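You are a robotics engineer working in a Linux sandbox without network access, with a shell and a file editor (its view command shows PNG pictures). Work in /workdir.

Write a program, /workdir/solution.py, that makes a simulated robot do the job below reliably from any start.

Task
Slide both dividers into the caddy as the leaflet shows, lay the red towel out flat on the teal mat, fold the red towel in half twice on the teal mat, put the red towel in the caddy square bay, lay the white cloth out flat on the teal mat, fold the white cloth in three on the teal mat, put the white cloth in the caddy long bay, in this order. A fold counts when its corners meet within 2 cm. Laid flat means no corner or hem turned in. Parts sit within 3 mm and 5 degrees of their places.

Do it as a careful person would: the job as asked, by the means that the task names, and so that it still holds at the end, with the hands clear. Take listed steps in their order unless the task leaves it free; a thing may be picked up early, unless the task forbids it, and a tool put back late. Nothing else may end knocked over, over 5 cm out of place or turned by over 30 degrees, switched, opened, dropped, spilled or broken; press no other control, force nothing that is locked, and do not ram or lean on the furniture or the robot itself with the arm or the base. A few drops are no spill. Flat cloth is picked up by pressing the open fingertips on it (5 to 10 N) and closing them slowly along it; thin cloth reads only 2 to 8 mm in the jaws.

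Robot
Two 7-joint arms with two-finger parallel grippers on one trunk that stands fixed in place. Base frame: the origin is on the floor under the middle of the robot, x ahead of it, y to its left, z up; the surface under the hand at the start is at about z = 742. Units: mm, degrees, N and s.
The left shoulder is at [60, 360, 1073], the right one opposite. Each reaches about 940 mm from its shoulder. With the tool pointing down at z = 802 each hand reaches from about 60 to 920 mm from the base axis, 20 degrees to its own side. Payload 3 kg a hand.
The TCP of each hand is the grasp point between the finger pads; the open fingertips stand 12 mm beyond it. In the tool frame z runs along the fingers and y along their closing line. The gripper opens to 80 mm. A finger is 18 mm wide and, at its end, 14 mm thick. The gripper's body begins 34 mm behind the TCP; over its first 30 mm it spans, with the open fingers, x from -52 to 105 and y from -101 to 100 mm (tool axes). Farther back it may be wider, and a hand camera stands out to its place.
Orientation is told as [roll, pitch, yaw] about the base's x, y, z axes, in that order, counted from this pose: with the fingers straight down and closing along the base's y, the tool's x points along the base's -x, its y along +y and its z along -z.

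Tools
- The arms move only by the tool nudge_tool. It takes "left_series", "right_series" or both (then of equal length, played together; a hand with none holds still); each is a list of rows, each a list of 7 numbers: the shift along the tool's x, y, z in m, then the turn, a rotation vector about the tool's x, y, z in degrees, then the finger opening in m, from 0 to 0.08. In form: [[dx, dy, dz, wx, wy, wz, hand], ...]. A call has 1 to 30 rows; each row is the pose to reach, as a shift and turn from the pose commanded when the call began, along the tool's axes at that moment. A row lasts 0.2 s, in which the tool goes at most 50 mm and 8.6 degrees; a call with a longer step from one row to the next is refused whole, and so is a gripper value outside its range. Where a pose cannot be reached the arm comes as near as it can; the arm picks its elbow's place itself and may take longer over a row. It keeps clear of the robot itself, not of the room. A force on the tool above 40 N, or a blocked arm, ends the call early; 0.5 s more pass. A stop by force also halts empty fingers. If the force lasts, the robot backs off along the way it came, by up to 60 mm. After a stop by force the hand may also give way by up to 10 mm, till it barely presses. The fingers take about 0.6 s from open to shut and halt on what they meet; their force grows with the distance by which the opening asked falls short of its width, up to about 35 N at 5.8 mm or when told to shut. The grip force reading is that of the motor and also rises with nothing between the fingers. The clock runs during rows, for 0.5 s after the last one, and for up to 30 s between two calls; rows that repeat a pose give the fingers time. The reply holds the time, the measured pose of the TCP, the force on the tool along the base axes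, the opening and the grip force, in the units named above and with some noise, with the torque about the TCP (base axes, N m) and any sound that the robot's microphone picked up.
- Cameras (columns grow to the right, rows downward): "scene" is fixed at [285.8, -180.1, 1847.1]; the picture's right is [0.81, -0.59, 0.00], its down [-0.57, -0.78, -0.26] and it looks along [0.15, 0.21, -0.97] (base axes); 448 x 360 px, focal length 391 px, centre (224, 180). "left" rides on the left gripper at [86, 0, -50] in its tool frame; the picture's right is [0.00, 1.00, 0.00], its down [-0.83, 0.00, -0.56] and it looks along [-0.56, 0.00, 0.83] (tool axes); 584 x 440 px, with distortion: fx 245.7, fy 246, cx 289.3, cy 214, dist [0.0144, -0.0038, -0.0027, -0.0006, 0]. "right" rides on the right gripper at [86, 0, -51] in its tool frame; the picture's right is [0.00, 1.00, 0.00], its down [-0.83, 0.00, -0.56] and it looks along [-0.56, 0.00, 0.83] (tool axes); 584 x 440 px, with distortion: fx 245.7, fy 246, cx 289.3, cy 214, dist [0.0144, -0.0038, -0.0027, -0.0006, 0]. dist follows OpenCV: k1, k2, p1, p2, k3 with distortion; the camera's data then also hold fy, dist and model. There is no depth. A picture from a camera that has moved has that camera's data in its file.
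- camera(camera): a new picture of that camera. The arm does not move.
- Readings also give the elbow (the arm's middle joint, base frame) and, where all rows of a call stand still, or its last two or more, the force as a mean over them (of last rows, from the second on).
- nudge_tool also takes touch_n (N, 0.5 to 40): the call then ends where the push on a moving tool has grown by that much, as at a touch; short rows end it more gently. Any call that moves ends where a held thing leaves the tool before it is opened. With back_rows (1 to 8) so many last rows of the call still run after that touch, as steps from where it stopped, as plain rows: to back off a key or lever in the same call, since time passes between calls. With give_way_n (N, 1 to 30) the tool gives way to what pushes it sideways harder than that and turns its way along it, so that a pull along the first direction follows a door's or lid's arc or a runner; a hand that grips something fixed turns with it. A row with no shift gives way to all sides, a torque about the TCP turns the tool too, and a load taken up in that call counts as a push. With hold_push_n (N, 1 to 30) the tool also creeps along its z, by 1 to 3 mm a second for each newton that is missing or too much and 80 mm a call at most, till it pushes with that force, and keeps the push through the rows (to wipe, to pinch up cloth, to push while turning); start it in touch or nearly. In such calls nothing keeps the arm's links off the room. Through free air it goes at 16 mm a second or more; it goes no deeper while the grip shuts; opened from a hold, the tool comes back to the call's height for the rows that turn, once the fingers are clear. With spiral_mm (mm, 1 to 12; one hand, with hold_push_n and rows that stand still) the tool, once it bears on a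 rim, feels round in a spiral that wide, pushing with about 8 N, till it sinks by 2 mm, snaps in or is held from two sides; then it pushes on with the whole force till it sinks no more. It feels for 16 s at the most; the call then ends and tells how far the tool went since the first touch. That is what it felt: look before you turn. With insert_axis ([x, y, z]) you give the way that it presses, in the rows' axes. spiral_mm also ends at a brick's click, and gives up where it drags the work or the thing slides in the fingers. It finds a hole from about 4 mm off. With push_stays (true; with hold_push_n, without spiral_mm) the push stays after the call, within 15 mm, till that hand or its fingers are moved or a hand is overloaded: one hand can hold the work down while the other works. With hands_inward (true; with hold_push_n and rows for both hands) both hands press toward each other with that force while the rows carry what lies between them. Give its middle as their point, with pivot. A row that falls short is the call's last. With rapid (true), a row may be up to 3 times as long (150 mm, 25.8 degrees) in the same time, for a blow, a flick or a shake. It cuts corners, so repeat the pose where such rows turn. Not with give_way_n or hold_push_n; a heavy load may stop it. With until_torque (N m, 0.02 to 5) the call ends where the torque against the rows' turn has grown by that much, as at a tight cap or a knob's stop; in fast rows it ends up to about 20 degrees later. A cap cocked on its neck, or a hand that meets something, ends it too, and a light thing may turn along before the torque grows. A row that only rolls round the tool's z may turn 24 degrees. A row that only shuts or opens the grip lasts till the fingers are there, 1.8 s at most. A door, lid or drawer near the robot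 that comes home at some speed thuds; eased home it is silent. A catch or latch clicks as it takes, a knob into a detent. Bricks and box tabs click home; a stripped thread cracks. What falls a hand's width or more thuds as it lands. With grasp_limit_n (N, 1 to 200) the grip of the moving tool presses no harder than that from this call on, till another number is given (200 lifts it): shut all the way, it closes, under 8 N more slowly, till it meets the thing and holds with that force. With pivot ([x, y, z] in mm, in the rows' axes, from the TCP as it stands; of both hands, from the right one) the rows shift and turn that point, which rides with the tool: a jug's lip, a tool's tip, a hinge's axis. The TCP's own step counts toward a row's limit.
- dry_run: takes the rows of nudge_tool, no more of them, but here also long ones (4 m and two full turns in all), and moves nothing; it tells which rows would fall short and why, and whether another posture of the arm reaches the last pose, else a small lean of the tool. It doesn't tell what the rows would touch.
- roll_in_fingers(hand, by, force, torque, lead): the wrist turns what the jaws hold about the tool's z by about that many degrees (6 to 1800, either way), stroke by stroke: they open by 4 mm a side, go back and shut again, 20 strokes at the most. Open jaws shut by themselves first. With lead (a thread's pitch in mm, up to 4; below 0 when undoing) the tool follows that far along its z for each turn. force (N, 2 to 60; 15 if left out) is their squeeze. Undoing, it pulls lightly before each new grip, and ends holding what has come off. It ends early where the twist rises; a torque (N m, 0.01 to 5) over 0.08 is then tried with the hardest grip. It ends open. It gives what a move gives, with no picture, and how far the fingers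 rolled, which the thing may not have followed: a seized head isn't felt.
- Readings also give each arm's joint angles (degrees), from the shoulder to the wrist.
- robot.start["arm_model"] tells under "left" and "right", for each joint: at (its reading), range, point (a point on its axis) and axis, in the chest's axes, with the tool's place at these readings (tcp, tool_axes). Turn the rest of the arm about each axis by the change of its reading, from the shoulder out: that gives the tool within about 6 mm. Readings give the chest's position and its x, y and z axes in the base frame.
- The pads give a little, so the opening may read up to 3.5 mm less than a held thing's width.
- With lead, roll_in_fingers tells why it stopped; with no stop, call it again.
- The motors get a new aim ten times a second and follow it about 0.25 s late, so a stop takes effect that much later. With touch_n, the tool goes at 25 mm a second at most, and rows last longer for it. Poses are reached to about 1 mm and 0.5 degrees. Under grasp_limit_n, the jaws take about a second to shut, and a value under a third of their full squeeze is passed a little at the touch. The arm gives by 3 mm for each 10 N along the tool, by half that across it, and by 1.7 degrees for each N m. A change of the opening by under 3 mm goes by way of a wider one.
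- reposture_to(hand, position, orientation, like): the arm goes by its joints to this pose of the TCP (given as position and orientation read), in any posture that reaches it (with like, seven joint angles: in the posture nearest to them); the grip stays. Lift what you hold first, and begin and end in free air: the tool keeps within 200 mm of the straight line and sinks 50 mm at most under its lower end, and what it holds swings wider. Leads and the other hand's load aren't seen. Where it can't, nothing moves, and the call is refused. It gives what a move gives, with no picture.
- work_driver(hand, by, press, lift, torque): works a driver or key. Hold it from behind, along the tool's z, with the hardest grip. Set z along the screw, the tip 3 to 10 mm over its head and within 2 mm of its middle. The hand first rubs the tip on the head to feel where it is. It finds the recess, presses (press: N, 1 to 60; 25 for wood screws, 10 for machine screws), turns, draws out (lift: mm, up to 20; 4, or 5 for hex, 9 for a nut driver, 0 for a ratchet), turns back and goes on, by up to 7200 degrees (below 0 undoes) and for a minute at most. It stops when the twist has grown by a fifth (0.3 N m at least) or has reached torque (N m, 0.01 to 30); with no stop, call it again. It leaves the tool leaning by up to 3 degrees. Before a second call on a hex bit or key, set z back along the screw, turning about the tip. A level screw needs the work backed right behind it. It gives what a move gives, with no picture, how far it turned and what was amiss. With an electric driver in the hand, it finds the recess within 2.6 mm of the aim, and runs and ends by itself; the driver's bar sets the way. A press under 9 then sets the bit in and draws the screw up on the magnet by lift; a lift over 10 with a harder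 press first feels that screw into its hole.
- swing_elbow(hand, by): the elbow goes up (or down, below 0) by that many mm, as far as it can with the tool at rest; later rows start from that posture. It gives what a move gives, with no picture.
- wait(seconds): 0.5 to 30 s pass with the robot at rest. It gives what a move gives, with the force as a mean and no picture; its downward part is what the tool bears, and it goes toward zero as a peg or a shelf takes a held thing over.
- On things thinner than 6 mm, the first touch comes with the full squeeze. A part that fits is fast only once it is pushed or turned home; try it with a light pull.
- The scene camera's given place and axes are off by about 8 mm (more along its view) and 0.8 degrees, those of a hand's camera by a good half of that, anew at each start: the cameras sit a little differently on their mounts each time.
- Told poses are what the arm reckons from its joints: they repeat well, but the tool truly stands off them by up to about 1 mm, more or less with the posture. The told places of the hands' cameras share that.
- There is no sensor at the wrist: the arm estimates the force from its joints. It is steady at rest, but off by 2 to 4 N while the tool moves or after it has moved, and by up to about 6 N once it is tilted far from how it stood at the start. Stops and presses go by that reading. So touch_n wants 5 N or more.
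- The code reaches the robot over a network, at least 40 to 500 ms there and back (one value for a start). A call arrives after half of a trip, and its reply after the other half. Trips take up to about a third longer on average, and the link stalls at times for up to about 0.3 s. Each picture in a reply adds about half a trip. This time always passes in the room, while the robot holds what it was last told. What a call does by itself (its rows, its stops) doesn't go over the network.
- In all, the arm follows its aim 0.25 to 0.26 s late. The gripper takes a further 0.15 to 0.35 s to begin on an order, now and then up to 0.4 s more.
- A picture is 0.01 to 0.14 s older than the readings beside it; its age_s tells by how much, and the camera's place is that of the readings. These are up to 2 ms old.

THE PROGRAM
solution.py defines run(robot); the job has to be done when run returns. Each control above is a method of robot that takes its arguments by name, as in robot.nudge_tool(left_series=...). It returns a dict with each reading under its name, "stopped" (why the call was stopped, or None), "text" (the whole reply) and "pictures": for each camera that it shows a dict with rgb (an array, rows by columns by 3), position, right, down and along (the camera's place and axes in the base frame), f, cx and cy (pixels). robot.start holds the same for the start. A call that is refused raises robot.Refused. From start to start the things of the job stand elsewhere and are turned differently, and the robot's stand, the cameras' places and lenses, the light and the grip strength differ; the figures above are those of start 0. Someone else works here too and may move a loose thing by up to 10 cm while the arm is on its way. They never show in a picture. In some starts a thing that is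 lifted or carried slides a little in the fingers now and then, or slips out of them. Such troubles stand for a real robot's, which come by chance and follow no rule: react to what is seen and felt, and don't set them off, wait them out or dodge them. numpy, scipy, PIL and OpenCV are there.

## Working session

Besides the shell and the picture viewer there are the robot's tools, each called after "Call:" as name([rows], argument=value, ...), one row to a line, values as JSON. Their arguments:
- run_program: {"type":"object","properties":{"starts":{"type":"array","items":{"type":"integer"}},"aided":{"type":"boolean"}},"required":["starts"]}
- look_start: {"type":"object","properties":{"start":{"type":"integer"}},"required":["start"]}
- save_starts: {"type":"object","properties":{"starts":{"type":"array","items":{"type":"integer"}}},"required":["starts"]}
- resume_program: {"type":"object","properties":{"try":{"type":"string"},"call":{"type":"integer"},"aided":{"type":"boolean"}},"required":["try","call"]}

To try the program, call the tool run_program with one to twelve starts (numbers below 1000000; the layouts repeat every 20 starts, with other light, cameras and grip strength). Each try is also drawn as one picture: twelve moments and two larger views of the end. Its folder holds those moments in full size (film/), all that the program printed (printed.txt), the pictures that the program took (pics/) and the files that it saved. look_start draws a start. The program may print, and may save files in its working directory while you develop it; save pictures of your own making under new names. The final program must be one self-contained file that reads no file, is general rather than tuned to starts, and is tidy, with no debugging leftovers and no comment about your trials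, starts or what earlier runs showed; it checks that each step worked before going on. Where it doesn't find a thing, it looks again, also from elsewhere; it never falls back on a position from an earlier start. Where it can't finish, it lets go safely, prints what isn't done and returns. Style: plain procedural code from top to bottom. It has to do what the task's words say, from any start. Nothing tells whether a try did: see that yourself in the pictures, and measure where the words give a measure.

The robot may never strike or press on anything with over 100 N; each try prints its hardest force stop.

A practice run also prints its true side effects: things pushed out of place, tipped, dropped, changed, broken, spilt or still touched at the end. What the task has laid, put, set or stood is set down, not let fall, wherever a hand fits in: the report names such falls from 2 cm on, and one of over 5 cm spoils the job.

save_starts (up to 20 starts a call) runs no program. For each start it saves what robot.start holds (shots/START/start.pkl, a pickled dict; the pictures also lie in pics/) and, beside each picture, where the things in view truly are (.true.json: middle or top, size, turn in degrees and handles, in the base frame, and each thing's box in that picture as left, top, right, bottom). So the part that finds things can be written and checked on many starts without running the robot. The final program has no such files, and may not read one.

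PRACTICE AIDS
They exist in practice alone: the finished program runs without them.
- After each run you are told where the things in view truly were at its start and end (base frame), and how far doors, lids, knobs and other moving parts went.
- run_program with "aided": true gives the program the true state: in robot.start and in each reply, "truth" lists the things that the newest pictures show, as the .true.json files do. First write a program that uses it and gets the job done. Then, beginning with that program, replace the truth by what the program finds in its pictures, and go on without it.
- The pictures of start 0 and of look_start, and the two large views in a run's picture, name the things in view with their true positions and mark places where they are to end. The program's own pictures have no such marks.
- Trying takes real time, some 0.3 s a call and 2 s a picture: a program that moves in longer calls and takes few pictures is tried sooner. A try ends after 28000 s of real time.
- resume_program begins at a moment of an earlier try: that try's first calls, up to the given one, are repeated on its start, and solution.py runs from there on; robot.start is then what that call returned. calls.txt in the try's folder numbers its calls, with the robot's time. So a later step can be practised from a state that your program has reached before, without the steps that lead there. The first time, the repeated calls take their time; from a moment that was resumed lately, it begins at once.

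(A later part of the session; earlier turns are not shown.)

Call:
run_program(starts=[0,2,3,4,5,6,7,8,9,10,11,13], aided=true)

```text
start 0: the program ran to its end; ended at 180 s after 81 calls; force stops 0; side effects: wipe towel on the floor; picture: runs/016_start0/film.png
truly, at the start (base frame, mm): long divider middle [510.0, 476.0, 769.0], turned -90.0 degrees; short divider middle [510.0, 417.0, 769.0], turned -90.0 degrees; red towel middle [449.0, 309.0, 756.0], its own corners [[382.0, 377.0, 753.0], [386.0, 242.0, 742.0], [508.0, 230.0, 749.0], [533.0, 359.0, 741.0]], 31% lying open; teal mat top [525.0, 40.0, 742.0], turned -90.0 degrees; caddy square bay top [457.0, -232.0, 744.0], turned -90.0 degrees; white cloth middle [624.0, 300.0, 755.0], its own corners [[575.0, 381.0, 741.0], [577.0, 242.0, 741.0], [705.0, 211.0, 741.0], [681.0, 391.0, 741.0]], 36% lying open; caddy long bay top [510.0, -382.0, 744.0], turned -90.0 degrees; caddy middle [510.0, -295.0, 760.0], turned -90.0 degrees; leaflet middle [883.0, -29.0, 873.0], turned -98.0 degrees
truly, at the end (base frame, mm): long divider middle [510.0, -316.0, 769.0], turned -90.0 degrees; short divider middle [555.0, -232.0, 769.0], turned 180.0 degrees; red towel middle [301.0, -43.0, 13.0], its own corners [[245.0, -184.0, 1.0], [265.0, -83.0, 23.0], [398.0, 83.0, 7.0], [310.0, -78.0, 1.0]], 39% lying open; teal mat top [525.0, 40.0, 742.0], turned -90.0 degrees; caddy square bay top [457.0, -232.0, 744.0], turned -90.0 degrees; white cloth middle [624.0, 300.0, 755.0], its own corners [[575.0, 381.0, 741.0], [577.0, 242.0, 741.0], [705.0, 211.0, 741.0], [681.0, 391.0, 741.0]], 36% lying open; caddy long bay top [510.0, -382.0, 744.0], turned -90.0 degrees; caddy middle [510.0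, -295.0, 760.0], turned -90.0 degrees
FAILED the red towel was not found

start 2: the program ran to its end; ended at 327 s after 140 calls; force stops 0; side effects: none; picture: runs/016_start2/film.png
truly, at the start (base frame, mm): long divider middle [510.0, 476.0, 769.0], turned -90.0 degrees; short divider middle [510.0, 417.0, 769.0], turned -90.0 degrees; red towel middle [449.0, 310.0, 756.0], its own corners [[382.0, 377.0, 753.0], [386.0, 243.0, 742.0], [508.0, 230.0, 749.0], [533.0, 359.0, 741.0]], 31% lying open; teal mat top [525.0, 40.0, 742.0], turned -90.0 degrees; caddy square bay top [458.0, -232.0, 744.0], turned -90.0 degrees; white cloth middle [624.0, 300.0, 755.0], its own corners [[575.0, 381.0, 741.0], [577.0, 242.0, 741.0], [705.0, 212.0, 741.0], [681.0, 391.0, 741.0]], 36% lying open; caddy long bay top [510.0, -382.0, 744.0], turned -90.0 degrees; caddy middle [510.0, -295.0, 760.0], turned -90.0 degrees
truly, at the end (base frame, mm): long divider middle [510.0, -315.0, 769.0], turned -90.0 degrees; short divider middle [554.0, -232.0, 769.0], turned 180.0 degrees; red towel middle [449.0, 310.0, 756.0], its own corners [[382.0, 377.0, 753.0], [386.0, 243.0, 742.0], [508.0, 230.0, 749.0], [533.0, 359.0, 741.0]], 31% lying open; teal mat top [525.0, 40.0, 742.0], turned -90.0 degrees; caddy square bay top [457.0, -232.0, 744.0], turned -90.0 degrees; white cloth middle [563.0, -36.0, 756.0], its own corners [[515.0, -24.0, 749.0], [501.0, -40.0, 762.0], [468.0, 17.0, 743.0], [575.0, -49.0, 743.0]], 25% lying open; caddy long bay top [510.0, -382.0, 744.0], turned -90.0 degrees; leaflet middle [861.0, 28.0, 873.0], turned -104.0 degrees; caddy middle [510.0, -295.0, 760.0], turned -90.0 degrees
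white cloth: the cloth slipped out of the fingers
FAILED the white cloth does not lie flat

start 3: the program ran to its end; ended at 257 s after 125 calls; force stops 6, the hardest at 48 N; side effects: none; picture: runs/016_start3/film.png
truly, at the start (base frame, mm): long divider middle [510.0, 476.0, 769.0], turned -90.0 degrees; short divider middle [510.0, 417.0, 769.0], turned -90.0 degrees; red towel middle [449.0, 309.0, 756.0], its own corners [[382.0, 377.0, 753.0], [386.0, 242.0, 742.0], [508.0, 230.0, 749.0], [533.0, 359.0, 741.0]], 31% lying open; teal mat top [525.0, 40.0, 742.0], turned -90.0 degrees; caddy square bay top [457.0, -232.0, 744.0], turned -90.0 degrees; white cloth middle [624.0, 300.0, 755.0], its own corners [[575.0, 381.0, 741.0], [577.0, 242.0, 741.0], [705.0, 211.0, 741.0], [681.0, 391.0, 741.0]], 36% lying open; caddy long bay top [510.0, -382.0, 744.0], turned -90.0 degrees; caddy middle [510.0, -295.0, 760.0], turned -90.0 degrees; leaflet middle [865.0, 2.0, 873.0], turned -102.0 degrees; stock carton middle [915.0, 500.0, 795.0], turned -94.0 degrees
truly, at the end (base frame, mm): long divider middle [511.0, -315.0, 769.0], turned -90.0 degrees; short divider middle [556.0, -232.0, 769.0], turned -180.0 degrees; red towel middle [568.0, 66.0, 745.0], its own corners [[448.0, 208.0, 747.0], [435.0, -51.0, 743.0], [659.0, -70.0, 743.0], [700.0, 163.0, 744.0]], 90% lying open; teal mat top [525.0, 40.0, 742.0], turned -90.0 degrees; caddy square bay top [457.0, -232.0, 744.0], turned -90.0 degrees; white cloth middle [624.0, 300.0, 755.0], its own corners [[575.0, 381.0, 741.0], [574.0, 241.0, 741.0], [705.0, 211.0, 741.0], [681.0, 391.0, 741.0]], 36% lying open; caddy long bay top [510.0, -382.0, 744.0], turned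 -90.0 degrees; caddy middle [510.0, -295.0, 760.0], turned -90.0 degrees; leaflet middle [865.0, 2.0, 873.0], turned -102.0 degrees
red towel: the fingers did not catch the cloth
FAILED the red towel does not lie flat

start 4: the program ran to its end; ended at 465 s after 187 calls; force stops 3, the hardest at 40 N; side effects: none; picture: runs/016_start4/film.png
truly, at the start (base frame, mm): long divider middle [510.0, 476.0, 769.0], turned -90.0 degrees; short divider middle [510.0, 417.0, 769.0], turned -90.0 degrees; red towel middle [449.0, 310.0, 756.0], its own corners [[382.0, 377.0, 753.0], [386.0, 243.0, 742.0], [508.0, 230.0, 749.0], [533.0, 359.0, 741.0]], 31% lying open; teal mat top [525.0, 40.0, 742.0], turned -90.0 degrees; caddy square bay top [458.0, -232.0, 744.0], turned -90.0 degrees; white cloth middle [624.0, 300.0, 755.0], its own corners [[575.0, 381.0, 741.0], [577.0, 242.0, 741.0], [705.0, 212.0, 741.0], [681.0, 391.0, 741.0]], 36% lying open; caddy long bay top [510.0, -382.0, 744.0], turned -90.0 degrees; caddy middle [510.0, -295.0, 760.0], turned -90.0 degrees
truly, at the end (base frame, mm): long divider middle [510.0, -315.0, 769.0], turned -90.0 degrees; short divider middle [555.0, -233.0, 769.0], turned 180.0 degrees; red towel middle [535.0, 76.0, 753.0], its own corners [[466.0, 110.0, 770.0], [481.0, 115.0, 743.0], [566.0, 78.0, 743.0], [527.0, 153.0, 745.0]], 31% lying open; teal mat top [525.0, 40.0, 742.0], turned -90.0 degrees; caddy square bay top [458.0, -232.0, 744.0], turned -90.0 degrees; white cloth middle [624.0, 300.0, 755.0], its own corners [[575.0, 381.0, 741.0], [577.0, 242.0, 741.0], [705.0, 212.0, 741.0], [681.0, 391.0, 741.0]], 36% lying open; caddy long bay top [510.0, -382.0, 744.0], turned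 -90.0 degrees; caddy middle [510.0, -295.0, 760.0], turned -90.0 degrees; leaflet middle [881.0, -134.0, 873.0], turned -95.0 degrees
red towel: the fingers did not catch the cloth

start 5: the program ran to its end; ended at 323 s after 141 calls; force stops 4, the hardest at 40 N; side effects: none; picture: runs/016_start5/film.png
truly, at the start (base frame, mm): long divider middle [510.0, 476.0, 769.0], turned -90.0 degrees; short divider middle [510.0, 417.0, 769.0], turned -90.0 degrees; red towel middle [449.0, 310.0, 756.0], its own corners [[382.0, 377.0, 753.0], [386.0, 243.0, 742.0], [508.0, 230.0, 749.0], [533.0, 359.0, 741.0]], 31% lying open; teal mat top [525.0, 40.0, 742.0], turned -90.0 degrees; caddy square bay top [458.0, -232.0, 744.0], turned -90.0 degrees; white cloth middle [624.0, 300.0, 755.0], its own corners [[575.0, 381.0, 741.0], [577.0, 242.0, 741.0], [705.0, 212.0, 741.0], [681.0, 391.0, 741.0]], 36% lying open; caddy long bay top [510.0, -382.0, 744.0], turned -90.0 degrees; caddy middle [510.0, -295.0, 760.0], turned -90.0 degrees; leaflet middle [880.0, 42.0, 873.0], turned -87.0 degrees
truly, at the end (base frame, mm): long divider middle [510.0, -316.0, 769.0], turned -90.0 degrees; short divider middle [555.0, -232.0, 769.0], turned -180.0 degrees; red towel middle [449.0, 310.0, 756.0], its own corners [[382.0, 377.0, 753.0], [386.0, 243.0, 742.0], [508.0, 230.0, 749.0], [533.0, 359.0, 741.0]], 31% lying open; teal mat top [525.0, 40.0, 742.0], turned -90.0 degrees; caddy square bay top [458.0, -232.0, 744.0], turned -90.0 degrees; white cloth middle [541.0, 54.0, 745.0], its own corners [[613.0, 186.0, 753.0], [423.0, 178.0, 743.0], [425.0, -78.0, 743.0], [631.0, -25.0, 743.0]], 87% lying open; caddy long bay top [510.0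, -382.0, 744.0], turned -90.0 degrees; leaflet middle [880.0, 42.0, 873.0], turned -87.0 degrees; caddy middle [510.0, -295.0, 760.0], turned -90.0 degrees
white cloth: the fingers did not catch the cloth
FAILED the white cloth does not lie flat

start 6: the program ran to its end; ended at 361 s after 155 calls; force stops 2, the hardest at 40 N; side effects: none; picture: runs/016_start6/film.png
truly, at the start (base frame, mm): long divider middle [510.0, 476.0, 769.0], turned -90.0 degrees; short divider middle [510.0, 417.0, 769.0], turned -90.0 degrees; red towel middle [449.0, 309.0, 756.0], its own corners [[382.0, 377.0, 753.0], [386.0, 242.0, 742.0], [508.0, 230.0, 749.0], [533.0, 359.0, 741.0]], 31% lying open; teal mat top [525.0, 40.0, 742.0], turned -90.0 degrees; caddy square bay top [457.0, -232.0, 744.0], turned -90.0 degrees; white cloth middle [624.0, 300.0, 755.0], its own corners [[575.0, 381.0, 741.0], [577.0, 242.0, 741.0], [705.0, 211.0, 741.0], [681.0, 391.0, 741.0]], 36% lying open; caddy long bay top [510.0, -382.0, 744.0], turned -90.0 degrees; leaflet middle [825.0, 55.0, 873.0], turned -90.0 degrees; caddy middle [510.0, -295.0, 760.0], turned -90.0 degrees
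truly, at the end (base frame, mm): long divider middle [510.0, -316.0, 769.0], turned -90.0 degrees; short divider middle [555.0, -233.0, 769.0], turned 180.0 degrees; red towel middle [547.0, 58.0, 746.0], its own corners [[440.0, 196.0, 746.0], [417.0, -61.0, 745.0], [666.0, -62.0, 744.0], [626.0, 177.0, 743.0]], 88% lying open; teal mat top [525.0, 40.0, 742.0], turned -90.0 degrees; caddy square bay top [457.0, -232.0, 744.0], turned -90.0 degrees; white cloth middle [624.0, 300.0, 755.0], its own corners [[575.0, 381.0, 741.0], [577.0, 242.0, 741.0], [705.0, 211.0, 741.0], [681.0, 391.0, 741.0]], 36% lying open; caddy long bay top [510.0, -382.0, 744.0], turned -90.0 degrees; leaflet middle [825.0, 55.0, 873.0], turned -90.0 degrees; caddy middle [510.0, -295.0, 760.0], turned -90.0 degrees
red towel: the fingers did not catch the cloth
red towel: the fingers did not catch the cloth
red towel: the fingers did not catch the cloth
FAILED the red towel does not lie flat

start 7: the program ran to its end; ended at 485 s after 175 calls; force stops 1, the hardest at 40 N; side effects: none; picture: runs/016_start7/film.png
truly, at the start (base frame, mm): long divider middle [510.0, 476.0, 769.0], turned -90.0 degrees; short divider middle [510.0, 417.0, 769.0], turned -90.0 degrees; red towel middle [449.0, 309.0, 756.0], its own corners [[382.0, 377.0, 753.0], [386.0, 242.0, 742.0], [508.0, 230.0, 749.0], [533.0, 359.0, 741.0]], 31% lying open; teal mat top [525.0, 40.0, 742.0], turned -90.0 degrees; caddy square bay top [457.0, -232.0, 744.0], turned -90.0 degrees; white cloth middle [624.0, 300.0, 755.0], its own corners [[575.0, 381.0, 741.0], [577.0, 242.0, 741.0], [705.0, 211.0, 741.0], [681.0, 391.0, 741.0]], 36% lying open; caddy long bay top [510.0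, -382.0, 744.0], turned -90.0 degrees; caddy middle [510.0, -295.0, 760.0], turned -90.0 degrees; leaflet middle [831.0, -100.0, 873.0], turned -90.0 degrees
truly, at the end (base frame, mm): long divider middle [510.0, -315.0, 769.0], turned -90.0 degrees; short divider middle [555.0, -232.0, 769.0], turned 180.0 degrees; red towel middle [548.0, 59.0, 745.0], its own corners [[416.0, 194.0, 743.0], [421.0, -63.0, 747.0], [676.0, -65.0, 746.0], [662.0, 180.0, 743.0]], 96% lying open; teal mat top [525.0, 40.0, 742.0], turned -90.0 degrees; caddy square bay top [457.0, -232.0, 744.0], turned -90.0 degrees; white cloth middle [624.0, 300.0, 755.0], its own corners [[575.0, 381.0, 741.0], [577.0, 242.0, 741.0], [705.0, 211.0, 741.0], [681.0, 391.0, 741.0]], 36% lying open; caddy long bay top [510.0, -382.0, 744.0], turned -90.0 degrees; caddy middle [510.0, -295.0, 760.0], turned -90.0 degrees; leaflet middle [831.0, -100.0, 873.0], turned -90.0 degrees
red towel: the fingers did not catch the cloth
FAILED the red towel does not lie flat

start 8: the program ran to its end; ended at 295 s after 123 calls; force stops 0; side effects: none; picture: runs/016_start8/film.png
truly, at the start (base frame, mm): long divider middle [510.0, 476.0, 769.0], turned -90.0 degrees; short divider middle [510.0, 417.0, 769.0], turned -90.0 degrees; red towel middle [449.0, 310.0, 756.0], its own corners [[382.0, 377.0, 753.0], [386.0, 243.0, 742.0], [508.0, 230.0, 749.0], [533.0, 359.0, 741.0]], 31% lying open; teal mat top [525.0, 40.0, 742.0], turned -90.0 degrees; caddy square bay top [458.0, -232.0, 744.0], turned -90.0 degrees; white cloth middle [624.0, 300.0, 755.0], its own corners [[575.0, 381.0, 741.0], [577.0, 242.0, 741.0], [705.0, 212.0, 741.0], [681.0, 391.0, 741.0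]], 36% lying open; caddy long bay top [510.0, -382.0, 744.0], turned -90.0 degrees; caddy middle [510.0, -295.0, 760.0], turned -90.0 degrees
truly, at the end (base frame, mm): long divider middle [510.0, -315.0, 769.0], turned -90.0 degrees; short divider middle [556.0, -231.0, 769.0], turned -180.0 degrees; red towel middle [449.0, 310.0, 756.0], its own corners [[382.0, 377.0, 753.0], [386.0, 243.0, 742.0], [508.0, 230.0, 749.0], [533.0, 359.0, 741.0]], 31% lying open; teal mat top [525.0, 40.0, 742.0], turned -90.0 degrees; caddy square bay top [458.0, -232.0, 744.0], turned -90.0 degrees; white cloth middle [532.0, -39.0, 754.0], its own corners [[484.0, -33.0, 781.0], [414.0, -89.0, 743.0], [633.0, -64.0, 743.0], [496.0, 86.0, 743.0]], 42% lying open; caddy long bay top [510.0, -382.0, 744.0], turned -90.0 degrees; caddy middle [510.0, -295.0, 760.0], turned -90.0 degrees; leaflet middle [836.0, -9.0, 873.0], turned -96.0 degrees
FAILED the white cloth does not lie flat

start 9: the program ran to its end; ended at 156 s after 79 calls; force stops 0; side effects: wipe towel on the floor; picture: runs/016_start9/film.png
truly, at the start (base frame, mm): long divider middle [510.0, 476.0, 769.0], turned -90.0 degrees; short divider middle [510.0, 417.0, 769.0], turned -90.0 degrees; red towel middle [449.0, 309.0, 756.0], its own corners [[382.0, 377.0, 753.0], [386.0, 242.0, 742.0], [508.0, 230.0, 749.0], [533.0, 359.0, 741.0]], 31% lying open; teal mat top [525.0, 40.0, 742.0], turned -90.0 degrees; caddy square bay top [457.0, -232.0, 744.0], turned -90.0 degrees; white cloth middle [624.0, 300.0, 755.0], its own corners [[575.0, 381.0, 741.0], [577.0, 242.0, 741.0], [705.0, 211.0, 741.0], [681.0, 391.0, 741.0]], 36% lying open; caddy long bay top [510.0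, -382.0, 744.0], turned -90.0 degrees; leaflet middle [867.0, -61.0, 873.0], turned -94.0 degrees; caddy middle [510.0, -295.0, 760.0], turned -90.0 degrees
truly, at the end (base frame, mm): long divider middle [510.0, -316.0, 769.0], turned -90.0 degrees; short divider middle [555.0, -233.0, 769.0], turned -180.0 degrees; red towel middle [297.0, -30.0, 13.0], its own corners [[324.0, -177.0, 1.0], [327.0, -16.0, 14.0], [272.0, 130.0, 1.0], [271.0, -33.0, 1.0]], 36% lying open; teal mat top [525.0, 40.0, 742.0], turned -90.0 degrees; caddy square bay top [457.0, -232.0, 744.0], turned -90.0 degrees; white cloth middle [624.0, 300.0, 755.0], its own corners [[575.0, 381.0, 741.0], [577.0, 242.0, 741.0], [705.0, 211.0, 741.0], [681.0, 391.0, 741.0]], 36% lying open; caddy long bay top [510.0, -382.0, 744.0], turned -90.0 degrees; caddy middle [510.0, -295.0, 760.0], turned -90.0 degrees
FAILED the red towel was not found

start 10: the program ran to its end; ended at 406 s after 167 calls; force stops 9, the hardest at 40 N; side effects: none; picture: runs/016_start10/film.png
truly, at the start (base frame, mm): long divider middle [510.0, 476.0, 769.0], turned -90.0 degrees; short divider middle [510.0, 417.0, 769.0], turned -90.0 degrees; red towel middle [449.0, 309.0, 756.0], its own corners [[382.0, 377.0, 753.0], [386.0, 242.0, 742.0], [508.0, 230.0, 749.0], [533.0, 359.0, 741.0]], 31% lying open; teal mat top [525.0, 40.0, 742.0], turned -90.0 degrees; caddy square bay top [457.0, -232.0, 744.0], turned -90.0 degrees; white cloth middle [624.0, 300.0, 755.0], its own corners [[575.0, 381.0, 741.0], [577.0, 242.0, 741.0], [705.0, 211.0, 741.0], [681.0, 391.0, 741.0]], 36% lying open; caddy long bay top [510.0, -382.0, 744.0], turned -90.0 degrees; caddy middle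 [510.0, -295.0, 760.0], turned -90.0 degrees; stock carton middle [915.0, 500.0, 795.0], turned -94.0 degrees
truly, at the end (base frame, mm): long divider middle [510.0, -316.0, 769.0], turned -90.0 degrees; short divider middle [556.0, -232.0, 769.0], turned -180.0 degrees; red towel middle [527.0, 50.0, 745.0], its own corners [[415.0, 190.0, 753.0], [384.0, -64.0, 745.0], [642.0, -80.0, 743.0], [633.0, 165.0, 747.0]], 94% lying open; teal mat top [525.0, 40.0, 742.0], turned -90.0 degrees; caddy square bay top [457.0, -232.0, 744.0], turned -90.0 degrees; white cloth middle [624.0, 300.0, 755.0], its own corners [[575.0, 381.0, 741.0], [577.0, 242.0, 741.0], [705.0, 211.0, 741.0], [681.0, 391.0, 741.0]], 36% lying open; caddy long bay top [510.0, -382.0, 744.0], turned -90.0 degrees; leaflet middle [810.0, -96.0, 873.0], turned -100.0 degrees; caddy middle [510.0, -295.0, 760.0], turned -90.0 degrees
red towel: the fingers did not catch the cloth
red towel: the fingers did not catch the cloth
red towel: the fingers did not catch the cloth
FAILED the red towel does not lie flat

start 11: the program ran to its end; ended at 226 s after 94 calls; force stops 0; side effects: none; picture: runs/016_start11/film.png
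truly, at the start (base frame, mm): long divider middle [510.0, 476.0, 769.0], turned -90.0 degrees; short divider middle [510.0, 417.0, 769.0], turned -90.0 degrees; red towel middle [449.0, 310.0, 756.0], its own corners [[382.0, 377.0, 753.0], [386.0, 243.0, 742.0], [508.0, 230.0, 749.0], [533.0, 359.0, 741.0]], 31% lying open; teal mat top [525.0, 40.0, 742.0], turned -90.0 degrees; caddy square bay top [458.0, -232.0, 744.0], turned -90.0 degrees; white cloth middle [624.0, 300.0, 755.0], its own corners [[575.0, 381.0, 741.0], [577.0, 242.0, 741.0], [705.0, 212.0, 741.0], [681.0, 391.0, 741.0]], 36% lying open; caddy long bay top [510.0, -382.0, 744.0], turned -90.0 degrees; caddy middle [510.0, -295.0, 760.0], turned -90.0 degrees
truly, at the end (base frame, mm): long divider middle [510.0, -315.0, 769.0], turned -90.0 degrees; short divider middle [555.0, -231.0, 769.0], turned 180.0 degrees; red towel middle [449.0, 310.0, 756.0], its own corners [[382.0, 377.0, 753.0], [386.0, 243.0, 742.0], [508.0, 230.0, 749.0], [533.0, 359.0, 741.0]], 31% lying open; teal mat top [525.0, 40.0, 742.0], turned -90.0 degrees; caddy square bay top [458.0, -232.0, 744.0], turned -90.0 degrees; white cloth middle [577.0, -1.0, 756.0], its own corners [[665.0, 32.0, 743.0], [606.0, 124.0, 743.0], [560.0, -22.0, 752.0], [621.0, -90.0, 754.0]], 31% lying open; caddy long bay top [510.0, -382.0, 744.0], turned -90.0 degrees; leaflet middle [816.0, -131.0, 873.0], turned -101.0 degrees; caddy middle [510.0, -295.0, 760.0], turned -90.0 degrees
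white cloth: the fingers did not catch the cloth
white cloth: the fingers did not catch the cloth
FAILED a hand did not get to its place

start 13: the program ran to its end; ended at 275 s after 131 calls; force stops 2, the hardest at 40 N; side effects: none; picture: runs/016_start13/film.png
truly, at the start (base frame, mm): long divider middle [510.0, 476.0, 769.0], turned -90.0 degrees; short divider middle [510.0, 417.0, 769.0], turned -90.0 degrees; red towel middle [449.0, 310.0, 756.0], its own corners [[382.0, 377.0, 753.0], [386.0, 243.0, 742.0], [508.0, 230.0, 749.0], [533.0, 359.0, 741.0]], 31% lying open; teal mat top [525.0, 40.0, 742.0], turned -90.0 degrees; caddy square bay top [458.0, -232.0, 744.0], turned -90.0 degrees; white cloth middle [624.0, 300.0, 755.0], its own corners [[575.0, 381.0, 741.0], [577.0, 242.0, 741.0], [705.0, 212.0, 741.0], [681.0, 391.0, 741.0]], 36% lying open; caddy long bay top [510.0, -382.0, 744.0], turned -90.0 degrees; leaflet middle [813.0, -125.0, 873.0], turned -96.0 degrees; caddy middle [510.0, -295.0, 760.0], turned -90.0 degrees
truly, at the end (base frame, mm): long divider middle [511.0, -315.0, 769.0], turned -90.0 degrees; short divider middle [556.0, -233.0, 769.0], turned -180.0 degrees; red towel middle [467.0, 38.0, 746.0], its own corners [[434.0, 180.0, 743.0], [434.0, -63.0, 743.0], [552.0, -108.0, 745.0], [581.0, 141.0, 743.0]], 72% lying open; teal mat top [525.0, 40.0, 742.0], turned -90.0 degrees; caddy square bay top [458.0, -232.0, 744.0], turned -90.0 degrees; white cloth middle [624.0, 300.0, 755.0], its own corners [[575.0, 381.0, 741.0], [577.0, 242.0, 741.0], [705.0, 212.0, 741.0], [681.0, 391.0, 741.0]], 36% lying open; caddy long bay top [510.0, -382.0, 744.0], turned -90.0 degrees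; leaflet middle [813.0, -125.0, 873.0], turned -96.0 degrees; caddy middle [510.0, -295.0, 760.0], turned -90.0 degrees
red towel: the fingers did not catch the cloth
red towel: the fingers did not catch the cloth
FAILED the red towel does not lie flat
```

```bash
cd /workdir; S=150 C=10 python3 dev/sheet.py 16 0 3 6 9 4 7 10 13; cp v/a.png v/b.png;  S=150 C=10 python3 dev/sheet.py 16 2 5 8 11; for s in 3 4 7 10; do echo == $s; grep -E "LAY|DRAW|TAUT|TUG|raised|JOLT|CLOTH" runs/016_start$s/log.txt | awk '/CLOTH/{printf "\n%s %s %s %s %s %s: ",$3,$(NF-5),$(NF-4),$(NF-3),$(NF-2),$NF; next} /JOLT/{printf "J "; next} {$1=""; printf "%s; ",$0}' | cut -c1-150; done
```

```text
== 3

5 158.7 153.8 gap 23.5 30.8:  TUG [379.6, 378.6] [-43.5, 27.8] 1.6 3.1; 
6 201.4 167.3 gap 58.3 41.5:  TUG [332.6, 402.7] [-70.5, 137.4] 1.8 2.3; 
7 261.0 232.3 gap 76.4 73.5:  TUG [519.4, 373.9] [42.4, 29.4] 1.3 2.9; J J J J J 
8 252.2 245.8 gap 57.3 77.9:  LAY [501.6, 397.4] [475.3, 243.1] -8.8 5.2;  raised 0.0 2.2; 
9 260.6 240.6 gap 57.4 78.4:  TUG [544.2, 396.3] [44.9, 25.3] 3.2 1.8; 
10 257.7 243.3 gap 52.3 78.6:  TUG [546.3, 398.1] [45.1, 23.7] 2.8 1.6; J 
11 255.0 245.8 gap 54.1 79.3:  TUG [526.7, 225.9] [37.5, -33.6] 1.1 1.6; 
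12 265.9 238.0 gap 57.9 83.6:  LAY [510.3, 392.4] [513.7, 217.4] -0.7 5.6;  raised 2.2 3.2; 
13 260.0 255.6 gap 21.9 92.0: 
== 4

5 156.5 152.5 gap 23.6 30.1:  LAY [417.3, 362.6] [425.1, 257.6] 3.4 7.4;  raised 2.5 4.0; 
6 268.8 189.5 gap 69.0 60.0:  LAY [527.6, 116.2] [443.1, -79.8] -23.9 5.8;  raised 2.0 2.2; 
7 258.8 254.2 gap 36.5 92.5:  LAY [459.1, 157.7] [477.1, -62.9] 5.5 2.3; J  raised 2.5 7.5; 
8 269.1 262.4 gap 56.5 98.6:  LAY [590.6, 164.0] [593.4, -56.2] 1.3 2.4;  raised 2.8 2.5; 
9 269.9 254.0 gap 31.3 97.7:  LAY [457.7, 177.4] [462.1, -49.7] 1.7 1.9; J J  raised 0.0 1.8; 
10 263.2 253.0 gap 20.9 93.3:  TUG [430.6, -63.0] [-41.9, -2.7] 1.2 1.8; 
11 260.9 256.4 gap 15.2 98.8:  TAUT; 
12 261.8 257.7 gap 10.8 100.8: J  raised 2.5 2.5; 
13 267.2 137.1 gap 13.0 53.1:  raised 2.0; 
14 194.5 144.2 gap 50.9 31.0: 
== 7

5 158.1 154.6 gap 24.1 30.8:  LAY [416.8, 365.9] [422.4, 261.2] 2.4 6.2;  raised 2.6 3.5; 
6 267.3 200.7 gap 52.6 68.3:  LAY [540.8, 128.3] [475.1, -87.4] -16.9 0.2;  raised 2.6 2.6; 
7 269.9 255.9 gap 25.7 96.3:  LAY [456.0, 176.7] [458.3, -48.0] 0.5 2.0;  raised 2.6 2.6; 
8 267.1 263.7 gap 13.9 102.2:  TAUT; 
9 269.3 263.5 gap 14.5 103.6:  TAUT; 
10 271.6 263.2 gap 12.0 105.3:  LAY [594.8, 168.2] [593.8, -58.8] -0.2 0.4; J  raised 2.3 2.3; 
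11 267.2 256.0 gap 23.7 96.8:  LAY [458.0, 175.0] [455.2, -52.3] 0.7 1.7; J  raised 0.0 2.3; 
12 269.5 241.4 gap 20.7 92.7:  LAY [619.1, 165.0] [627.5, -58.0] 1.3 4.3;  raised 2.6 2.3; 
13 268.6 255.0 gap 20.9 97.9: 
== 10

5 157.3 153.1 gap 24.1 30.2:  LAY [417.6, 363.5] [423.7, 258.6] 2.6 7.4;  raised 2.5 3.8; 
6 267.5 188.9 gap 37.8 67.0:  LAY [541.0, 132.2] [469.4, -82.0] -18.3 0.1;  raised 2.3 2.5; 
7 254.5 253.9 gap 23.3 91.0:  LAY [459.1, 164.3] [480.2, -55.6] 5.6 2.3; J J J  raised 0.0 7.3; 
8 260.0 255.7 gap 35.9 88.9:  TUG [448.6, -68.0] [-41.6, -5.4] 2.2 2.8; 
9 260.5 252.9 gap 18.3 95.2:  LAY [459.7, 165.0] [456.9, -61.7] 0.0 0.9; J J J  raised 0.0 2.3; 
10 262.0 254.1 gap 25.1 92.5:  LAY [632.0, 161.4] [626.5, -53.5] -1.3 4.0;  raised 6.9 2.3; 
11 267.5 254.1 gap 37.0 93.9:  LAY [459.0, 173.5] [457.6, -52.7] 0.3 1.3; J J J  raised 0.0 1.9; 
12 266.0 241.8 gap 29.5 89.2:  TUG [418.4, -63.1] [-42.0, -0.5] 1.3 1.8; 
13 261.0 256.6 gap 32.7 94.9: 
```

View /workdir/v/b.png

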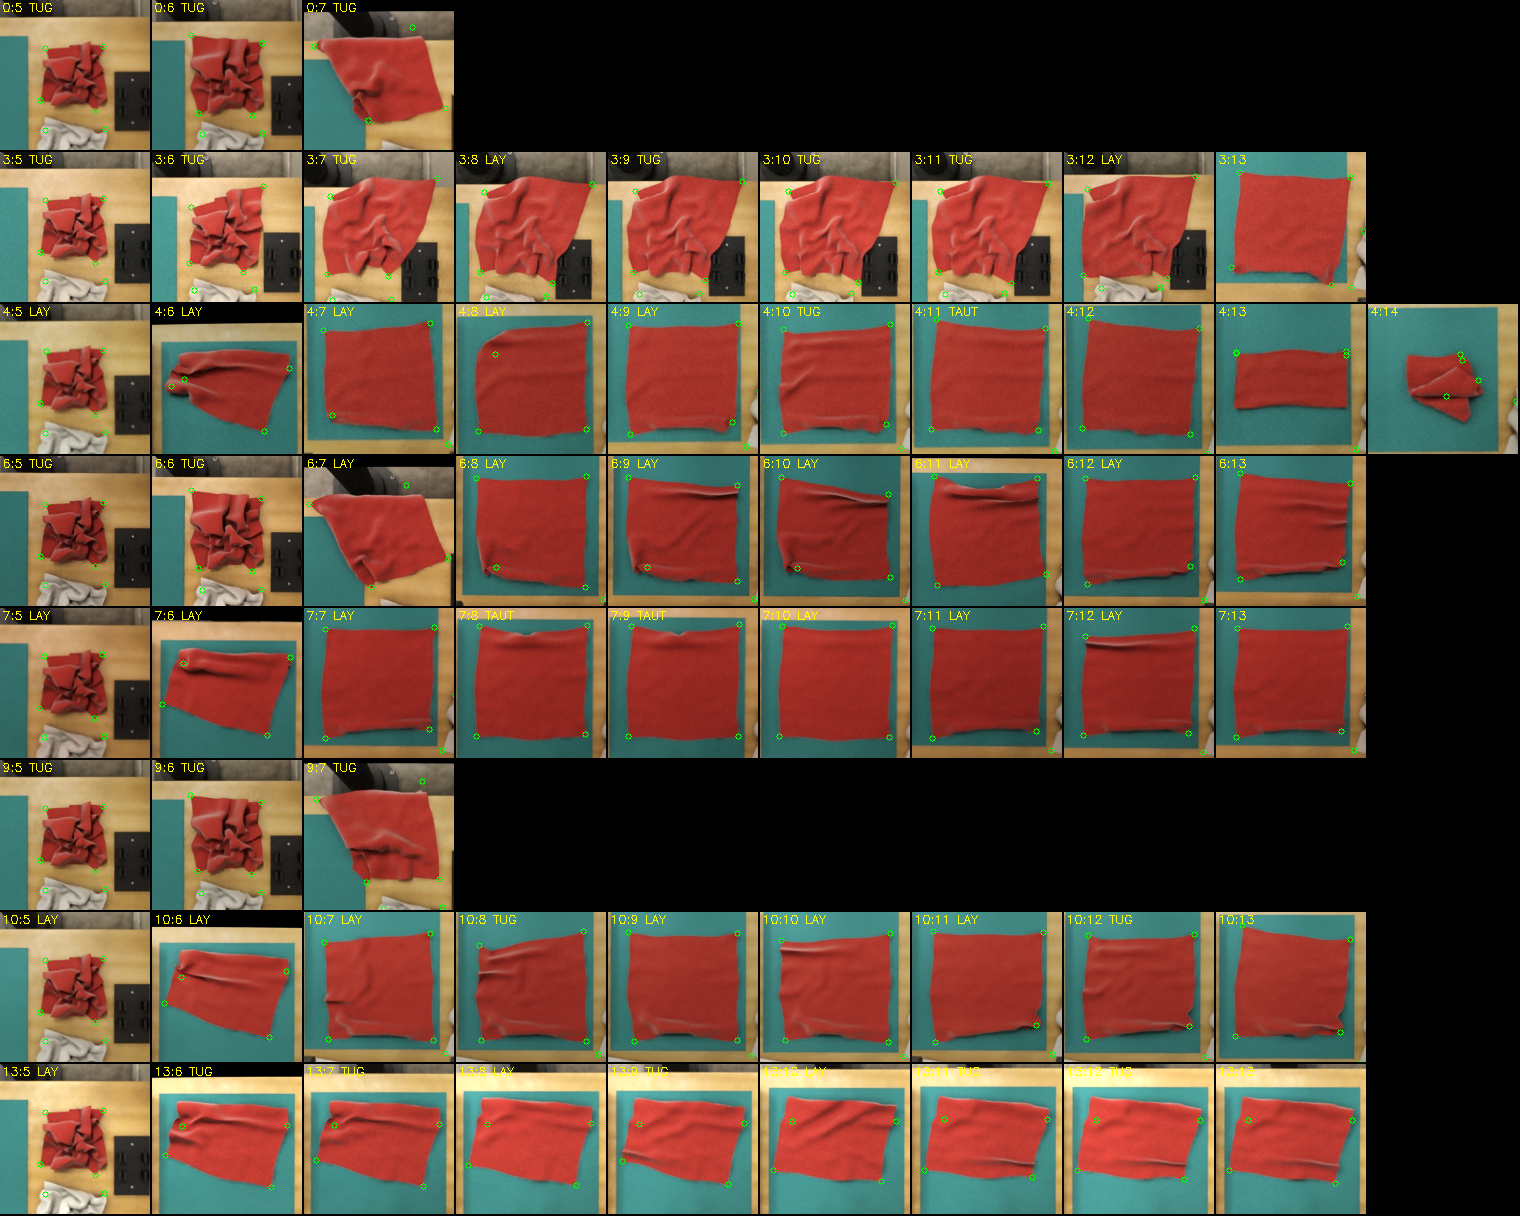

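View /workdir/v/a.png

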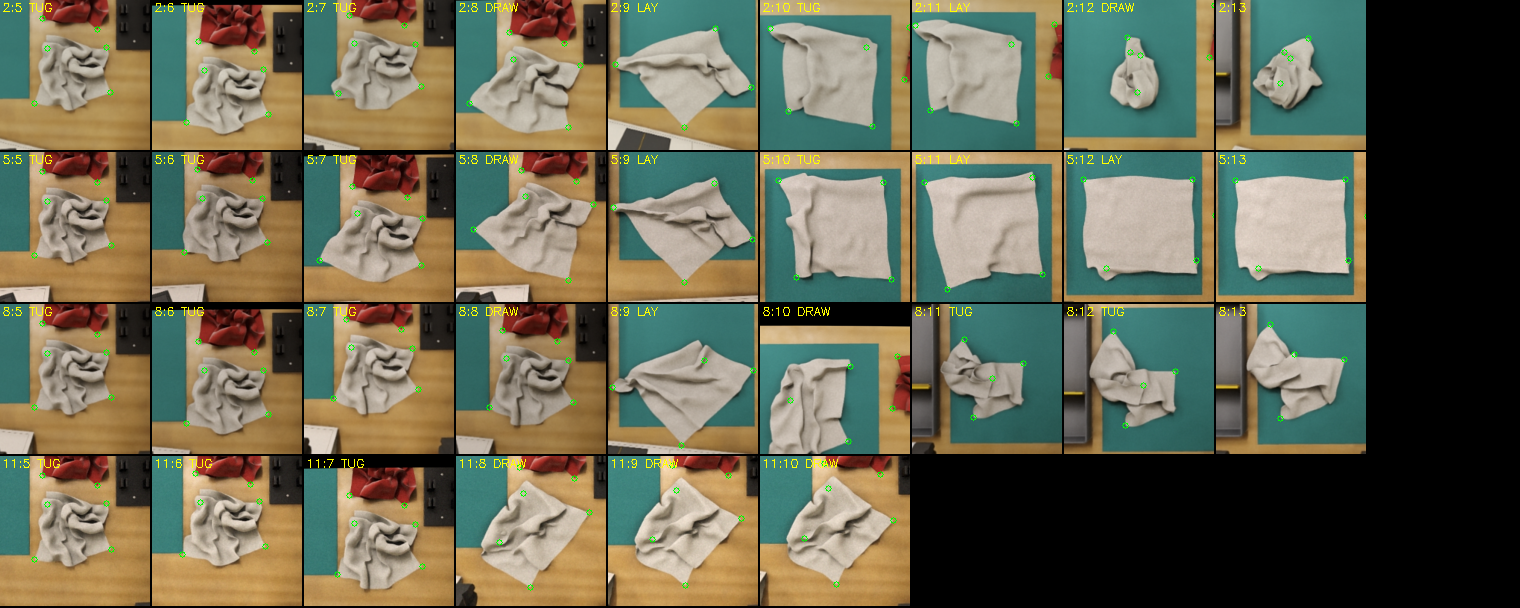

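```bash
cd /workdir; grep -h JOLT runs/016_start{4,7,10,5,6}/log.txt | sed -E 's/\[-?[0-9.]+, -?[0-9.]+, -?[0-9.]+\] F/F/g; s/the force on the tool passed its limit//; s/\(the readings.*stop\)//; s/; the commanded.*//' | cut -c1-215; grep -h -E "stroked|TUG" runs/016_start{2,8}/log.txt | cut -c1-130; grep -h elbow runs/016_start7/log.txt | head -12
```

```text
[211|477] JOLT l: [459.3, 158.4, 757.9] F[1.0, -1.1, 1.1] w42.8 g1.0 r: [477.5, -63.2, 757.5] F[0.4, -0.5, 1.3] w40.0 g0.1 stopped in row 7 (left hand):  at 40 N 
[319|726] JOLT l: [457.5, 178.1, 757.7] F[2.9, 0.0, 1.7] w30.0 g0.0 r: [462.8, -49.7, 757.5] F[-0.4, 0.5, -0.1] w31.0 g0.1 stopped in row 9 (left hand):  at 40 N 
[323|737] JOLT l: [457.5, 177.8, 757.3] F[-5.0, 3.3, 19.4] w16.2 g0.0 r: [461.8, -49.5, 757.5] F[0.5, -0.3, 1.5] w17.0 g0.0 stopped in row 10 (left hand):  at 40 N 
[398|853] JOLT l: [538.5, 158.8, 757.6] F[1.5, -1.2, 1.7] w25.0 g0.1 r: [522.1, -55.9, 757.0] F[0.1, 0.5, 2.4] w25.5 g0.1 stopped in row 10 (left hand): the held thing left the tool
[338|679] JOLT l: [595.3, 168.1, 757.4] F[-0.2, -0.4, 1.1] w9.3 g0.1 r: [594.6, -59.8, 756.8] F[-1.3, -1.3, 3.8] w6.4 g0.1 stopped in row 14 (right hand): the held thing left the tool
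[401|838] JOLT l: [457.7, 175.8, 757.2] F[0.1, -0.8, 4.9] w5.2 g0.0 r: [455.1, -53.1, 756.9] F[-1.3, 0.6, 2.0] w7.2 g1.6 stopped in row 14 (left hand):  at 40 N 
[206|424] JOLT l: [458.8, 164.5, 756.5] F[-7.3, -9.4, 28.1] w44.1 g0.5 r: [480.3, -56.3, 757.4] F[0.6, -2.2, 2.0] w44.1 g0.0 stopped in row 5 (left hand):  at 40 N 
[208|429] JOLT l: [458.3, 164.4, 757.3] F[0.1, 0.9, -1.3] w39.1 g0.1 r: [480.4, -56.2, 757.3] F[0.6, -0.7, 2.6] w39.3 g0.3 stopped in row 7 (left hand):  at 40 N 
[210|432] JOLT l: [459.1, 164.2, 757.2] F[-1.7, 0.2, 0.2] w44.1 g0.1 r: [480.3, -56.3, 757.2] F[0.7, 0.3, 2.4] w44.3 g0.1 stopped in row 4 (left hand):  at 40 N 
[266|520] JOLT l: [458.9, 165.0, 756.7] F[-8.1, 6.2, 23.9] w38.6 g0.1 r: [456.5, -61.8, 757.4] F[-0.2, 0.1, 1.8] w39.1 g0.1 stopped in row 7 (left hand):  at 40 N 
[269|526] JOLT l: [459.9, 165.2, 757.1] F[-1.1, 0.7, -0.4] w39.1 g0.1 r: [456.9, -61.5, 757.1] F[-1.6, -1.9, 3.8] w39.5 g0.2 stopped in row 7 (left hand):  at 40 N 
[272|533] JOLT l: [459.8, 164.6, 757.3] F[1.1, 1.6, 2.0] w29.8 g0.0 r: [456.9, -61.5, 757.3] F[-0.9, -1.1, 2.5] w26.9 g0.1 stopped in row 10 (left hand):  at 40 N 
[361|696] JOLT l: [458.8, 174.0, 757.2] F[-1.1, 0.7, -0.4] w26.0 g0.3 r: [457.7, -53.0, 757.2] F[0.0, 0.9, 2.9] w25.6 g0.1 stopped in row 10 (left hand):  at 40 N 
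[363|701] JOLT l: [459.3, 173.7, 757.1] F[-1.1, 0.0, -0.7] w31.1 g0.1 r: [457.7, -52.7, 757.3] F[-0.6, -1.1, 2.3] w26.2 g0.3 stopped in row 7 (left hand):  at 40 N 
[368|715] JOLT l: [458.9, 172.9, 757.3] F[0.0, -0.8, 0.8] w0.0 g24.4 r: [458.3, -52.5, 757.5] F[0.3, 0.5, 1.5] w7.3 g27.2 stopped in row 13 (left hand):  at 40 N 
[294|536] JOLT l: [458.5, 163.8, 757.2] F[0.8, -1.2, 1.3] w39.0 g0.1 r: [459.5, -62.7, 756.7] F[0.0, 0.6, 1.7] w38.8 g0.0 stopped in row 7 (left hand):  at 40 N 
[298|546] JOLT l: [458.5, 163.4, 756.8] F[0.2, -0.1, 0.0] w21.0 g0.0 r: [459.6, -61.4, 756.9] F[0.7, 1.1, 1.2] w21.8 g0.1 stopped in row 11 (left hand):  at 40 N 
[300|553] JOLT l: [458.8, 163.2, 757.5] F[0.5, -0.9, 0.2] w21.0 g0.1 r: [460.0, -61.5, 756.8] F[0.8, 0.0, 0.3] w21.5 g0.0 stopped in row 7 (left hand):  at 40 N 
[304|566] JOLT l: [458.2, 162.8, 757.2] F[0.4, -0.2, 0.2] w4.0 g0.2 r: [459.2, -62.2, 756.8] F[0.9, 0.9, 0.9] w3.5 g0.1 stopped in row 11 (left hand):  at 40 N 
[176|323] JOLT l: [456.6, 154.5, 757.5] F[-1.1, 0.4, 3.4] w2.7 g11.7 r: [458.2, -74.5, 756.8] F[0.8, 2.1, 3.6] w0.3 g0.1 stopped in row 16 (left hand):  at 40 N 
[203|365] JOLT l: [476.5, 159.8, 757.9] F[-0.2, -0.2, -0.6] w44.1 g0.1 r: [456.8, -75.1, 758.5] F[-1.7, 0.2, 1.2] w44.1 g0.0 stopped in row 5 (left hand):  at 40 N 
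[241|440] JOLT l: [494.9, 154.7, 757.9] F[-0.3, 1.5, 1.2] w4.5 g2.9 r: [454.5, -66.8, 757.2] F[-2.7, 0.2, 4.0] w10.2 g10.3 stopped in row 15 (left hand): the held thing left the tool
[70|95] TUG [705.2, 211.1] [-35.4, -93.5] 0.2 2.0
[82|112] stroked l: [662.2, 130.6, 756.4] [-7.4, 2.7, -0.1] F[-1.6, 4.6, 5.8] w0.0 g19.1 
[87|119] TUG [701.8, 199.2] [-33.2, -82.7] 0.9 1.8
[99|136] stroked l: [660.3, 128.6, 756.8] [-7.2, 3.1, 0.0] F[1.0, 3.8, 2.9] w0.0 g17.1 
[103|142] TUG [703.4, 196.7] [-27.0, -77.2] 2.9 1.9
[115|161] stroked l: [664.8, 129.2, 757.2] [-7.6, 2.3, -0.3] F[0.7, 4.0, 5.1] w0.0 g18.9 
[206|420] TUG [583.0, -42.4] [38.8, -21.6] 0.8 2.0
[221|439] stroked l: [609.3, -57.0, 756.8] [6.9, -3.9, -90.1] F[0.3, 2.2, 0.2] w0.0 g19.0 
[75|103] TUG [705.2, 211.6] [-36.8, -93.8] 0.6 2.1
[89|120] stroked l: [660.1, 129.1, 756.2] [-7.4, 2.9, 0.1] F[-0.4, 2.8, 3.5] w0.0 g25.0 
[93|126] TUG [700.7, 199.3] [-33.8, -77.7] 1.3 1.9
[107|145] stroked l: [658.0, 132.6, 756.2] [-7.3, 3.0, 0.3] F[1.8, 2.9, 3.8] w0.0 g26.4 
[111|151] TUG [692.7, 197.5] [-42.1, -85.2] 1.2 2.0
[124|166] stroked l: [646.9, 126.3, 756.2] [-7.2, 3.5, 0.2] F[-0.5, 2.5, 3.6] w0.0 g19.9 
[258|504] TUG [448.4, -89.0] [-50.1, -12.5] 1.2 3.0
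[271|524] stroked l: [415.7, -102.4, 757.2] [-7.3, -1.8, -89.5] F[3.1, 2.4, 4.1] w0.0 g27.6 
[277|533] TUG [504.4, 52.5] [-19.6, 46.8] 0.2 1.6
[290|550] stroked l: [496.1, 88.3, 756.9] [3.2, 7.1, -44.4] F[1.1, -2.4, 4.9] w0.0 g26.1 
[109|196] elbow left 101.0 70.0 [-77, 13, 92, 135, -17, 47, -61]
[114|213] elbow left 114.1 114.1 [-25, 35, 58, 98, -32, 65, -48]
[150|342] elbow left 83.0 38.2 [7, 27, 23, 88, 1, 87, 29]
[158|350] elbow left 51.1 51.1 [0, 19, 26, 129, -27, 37, -60]
[161|353] elbow left 64.5 27.6 [18, 27, 6, 127, -23, 27, -60]
```

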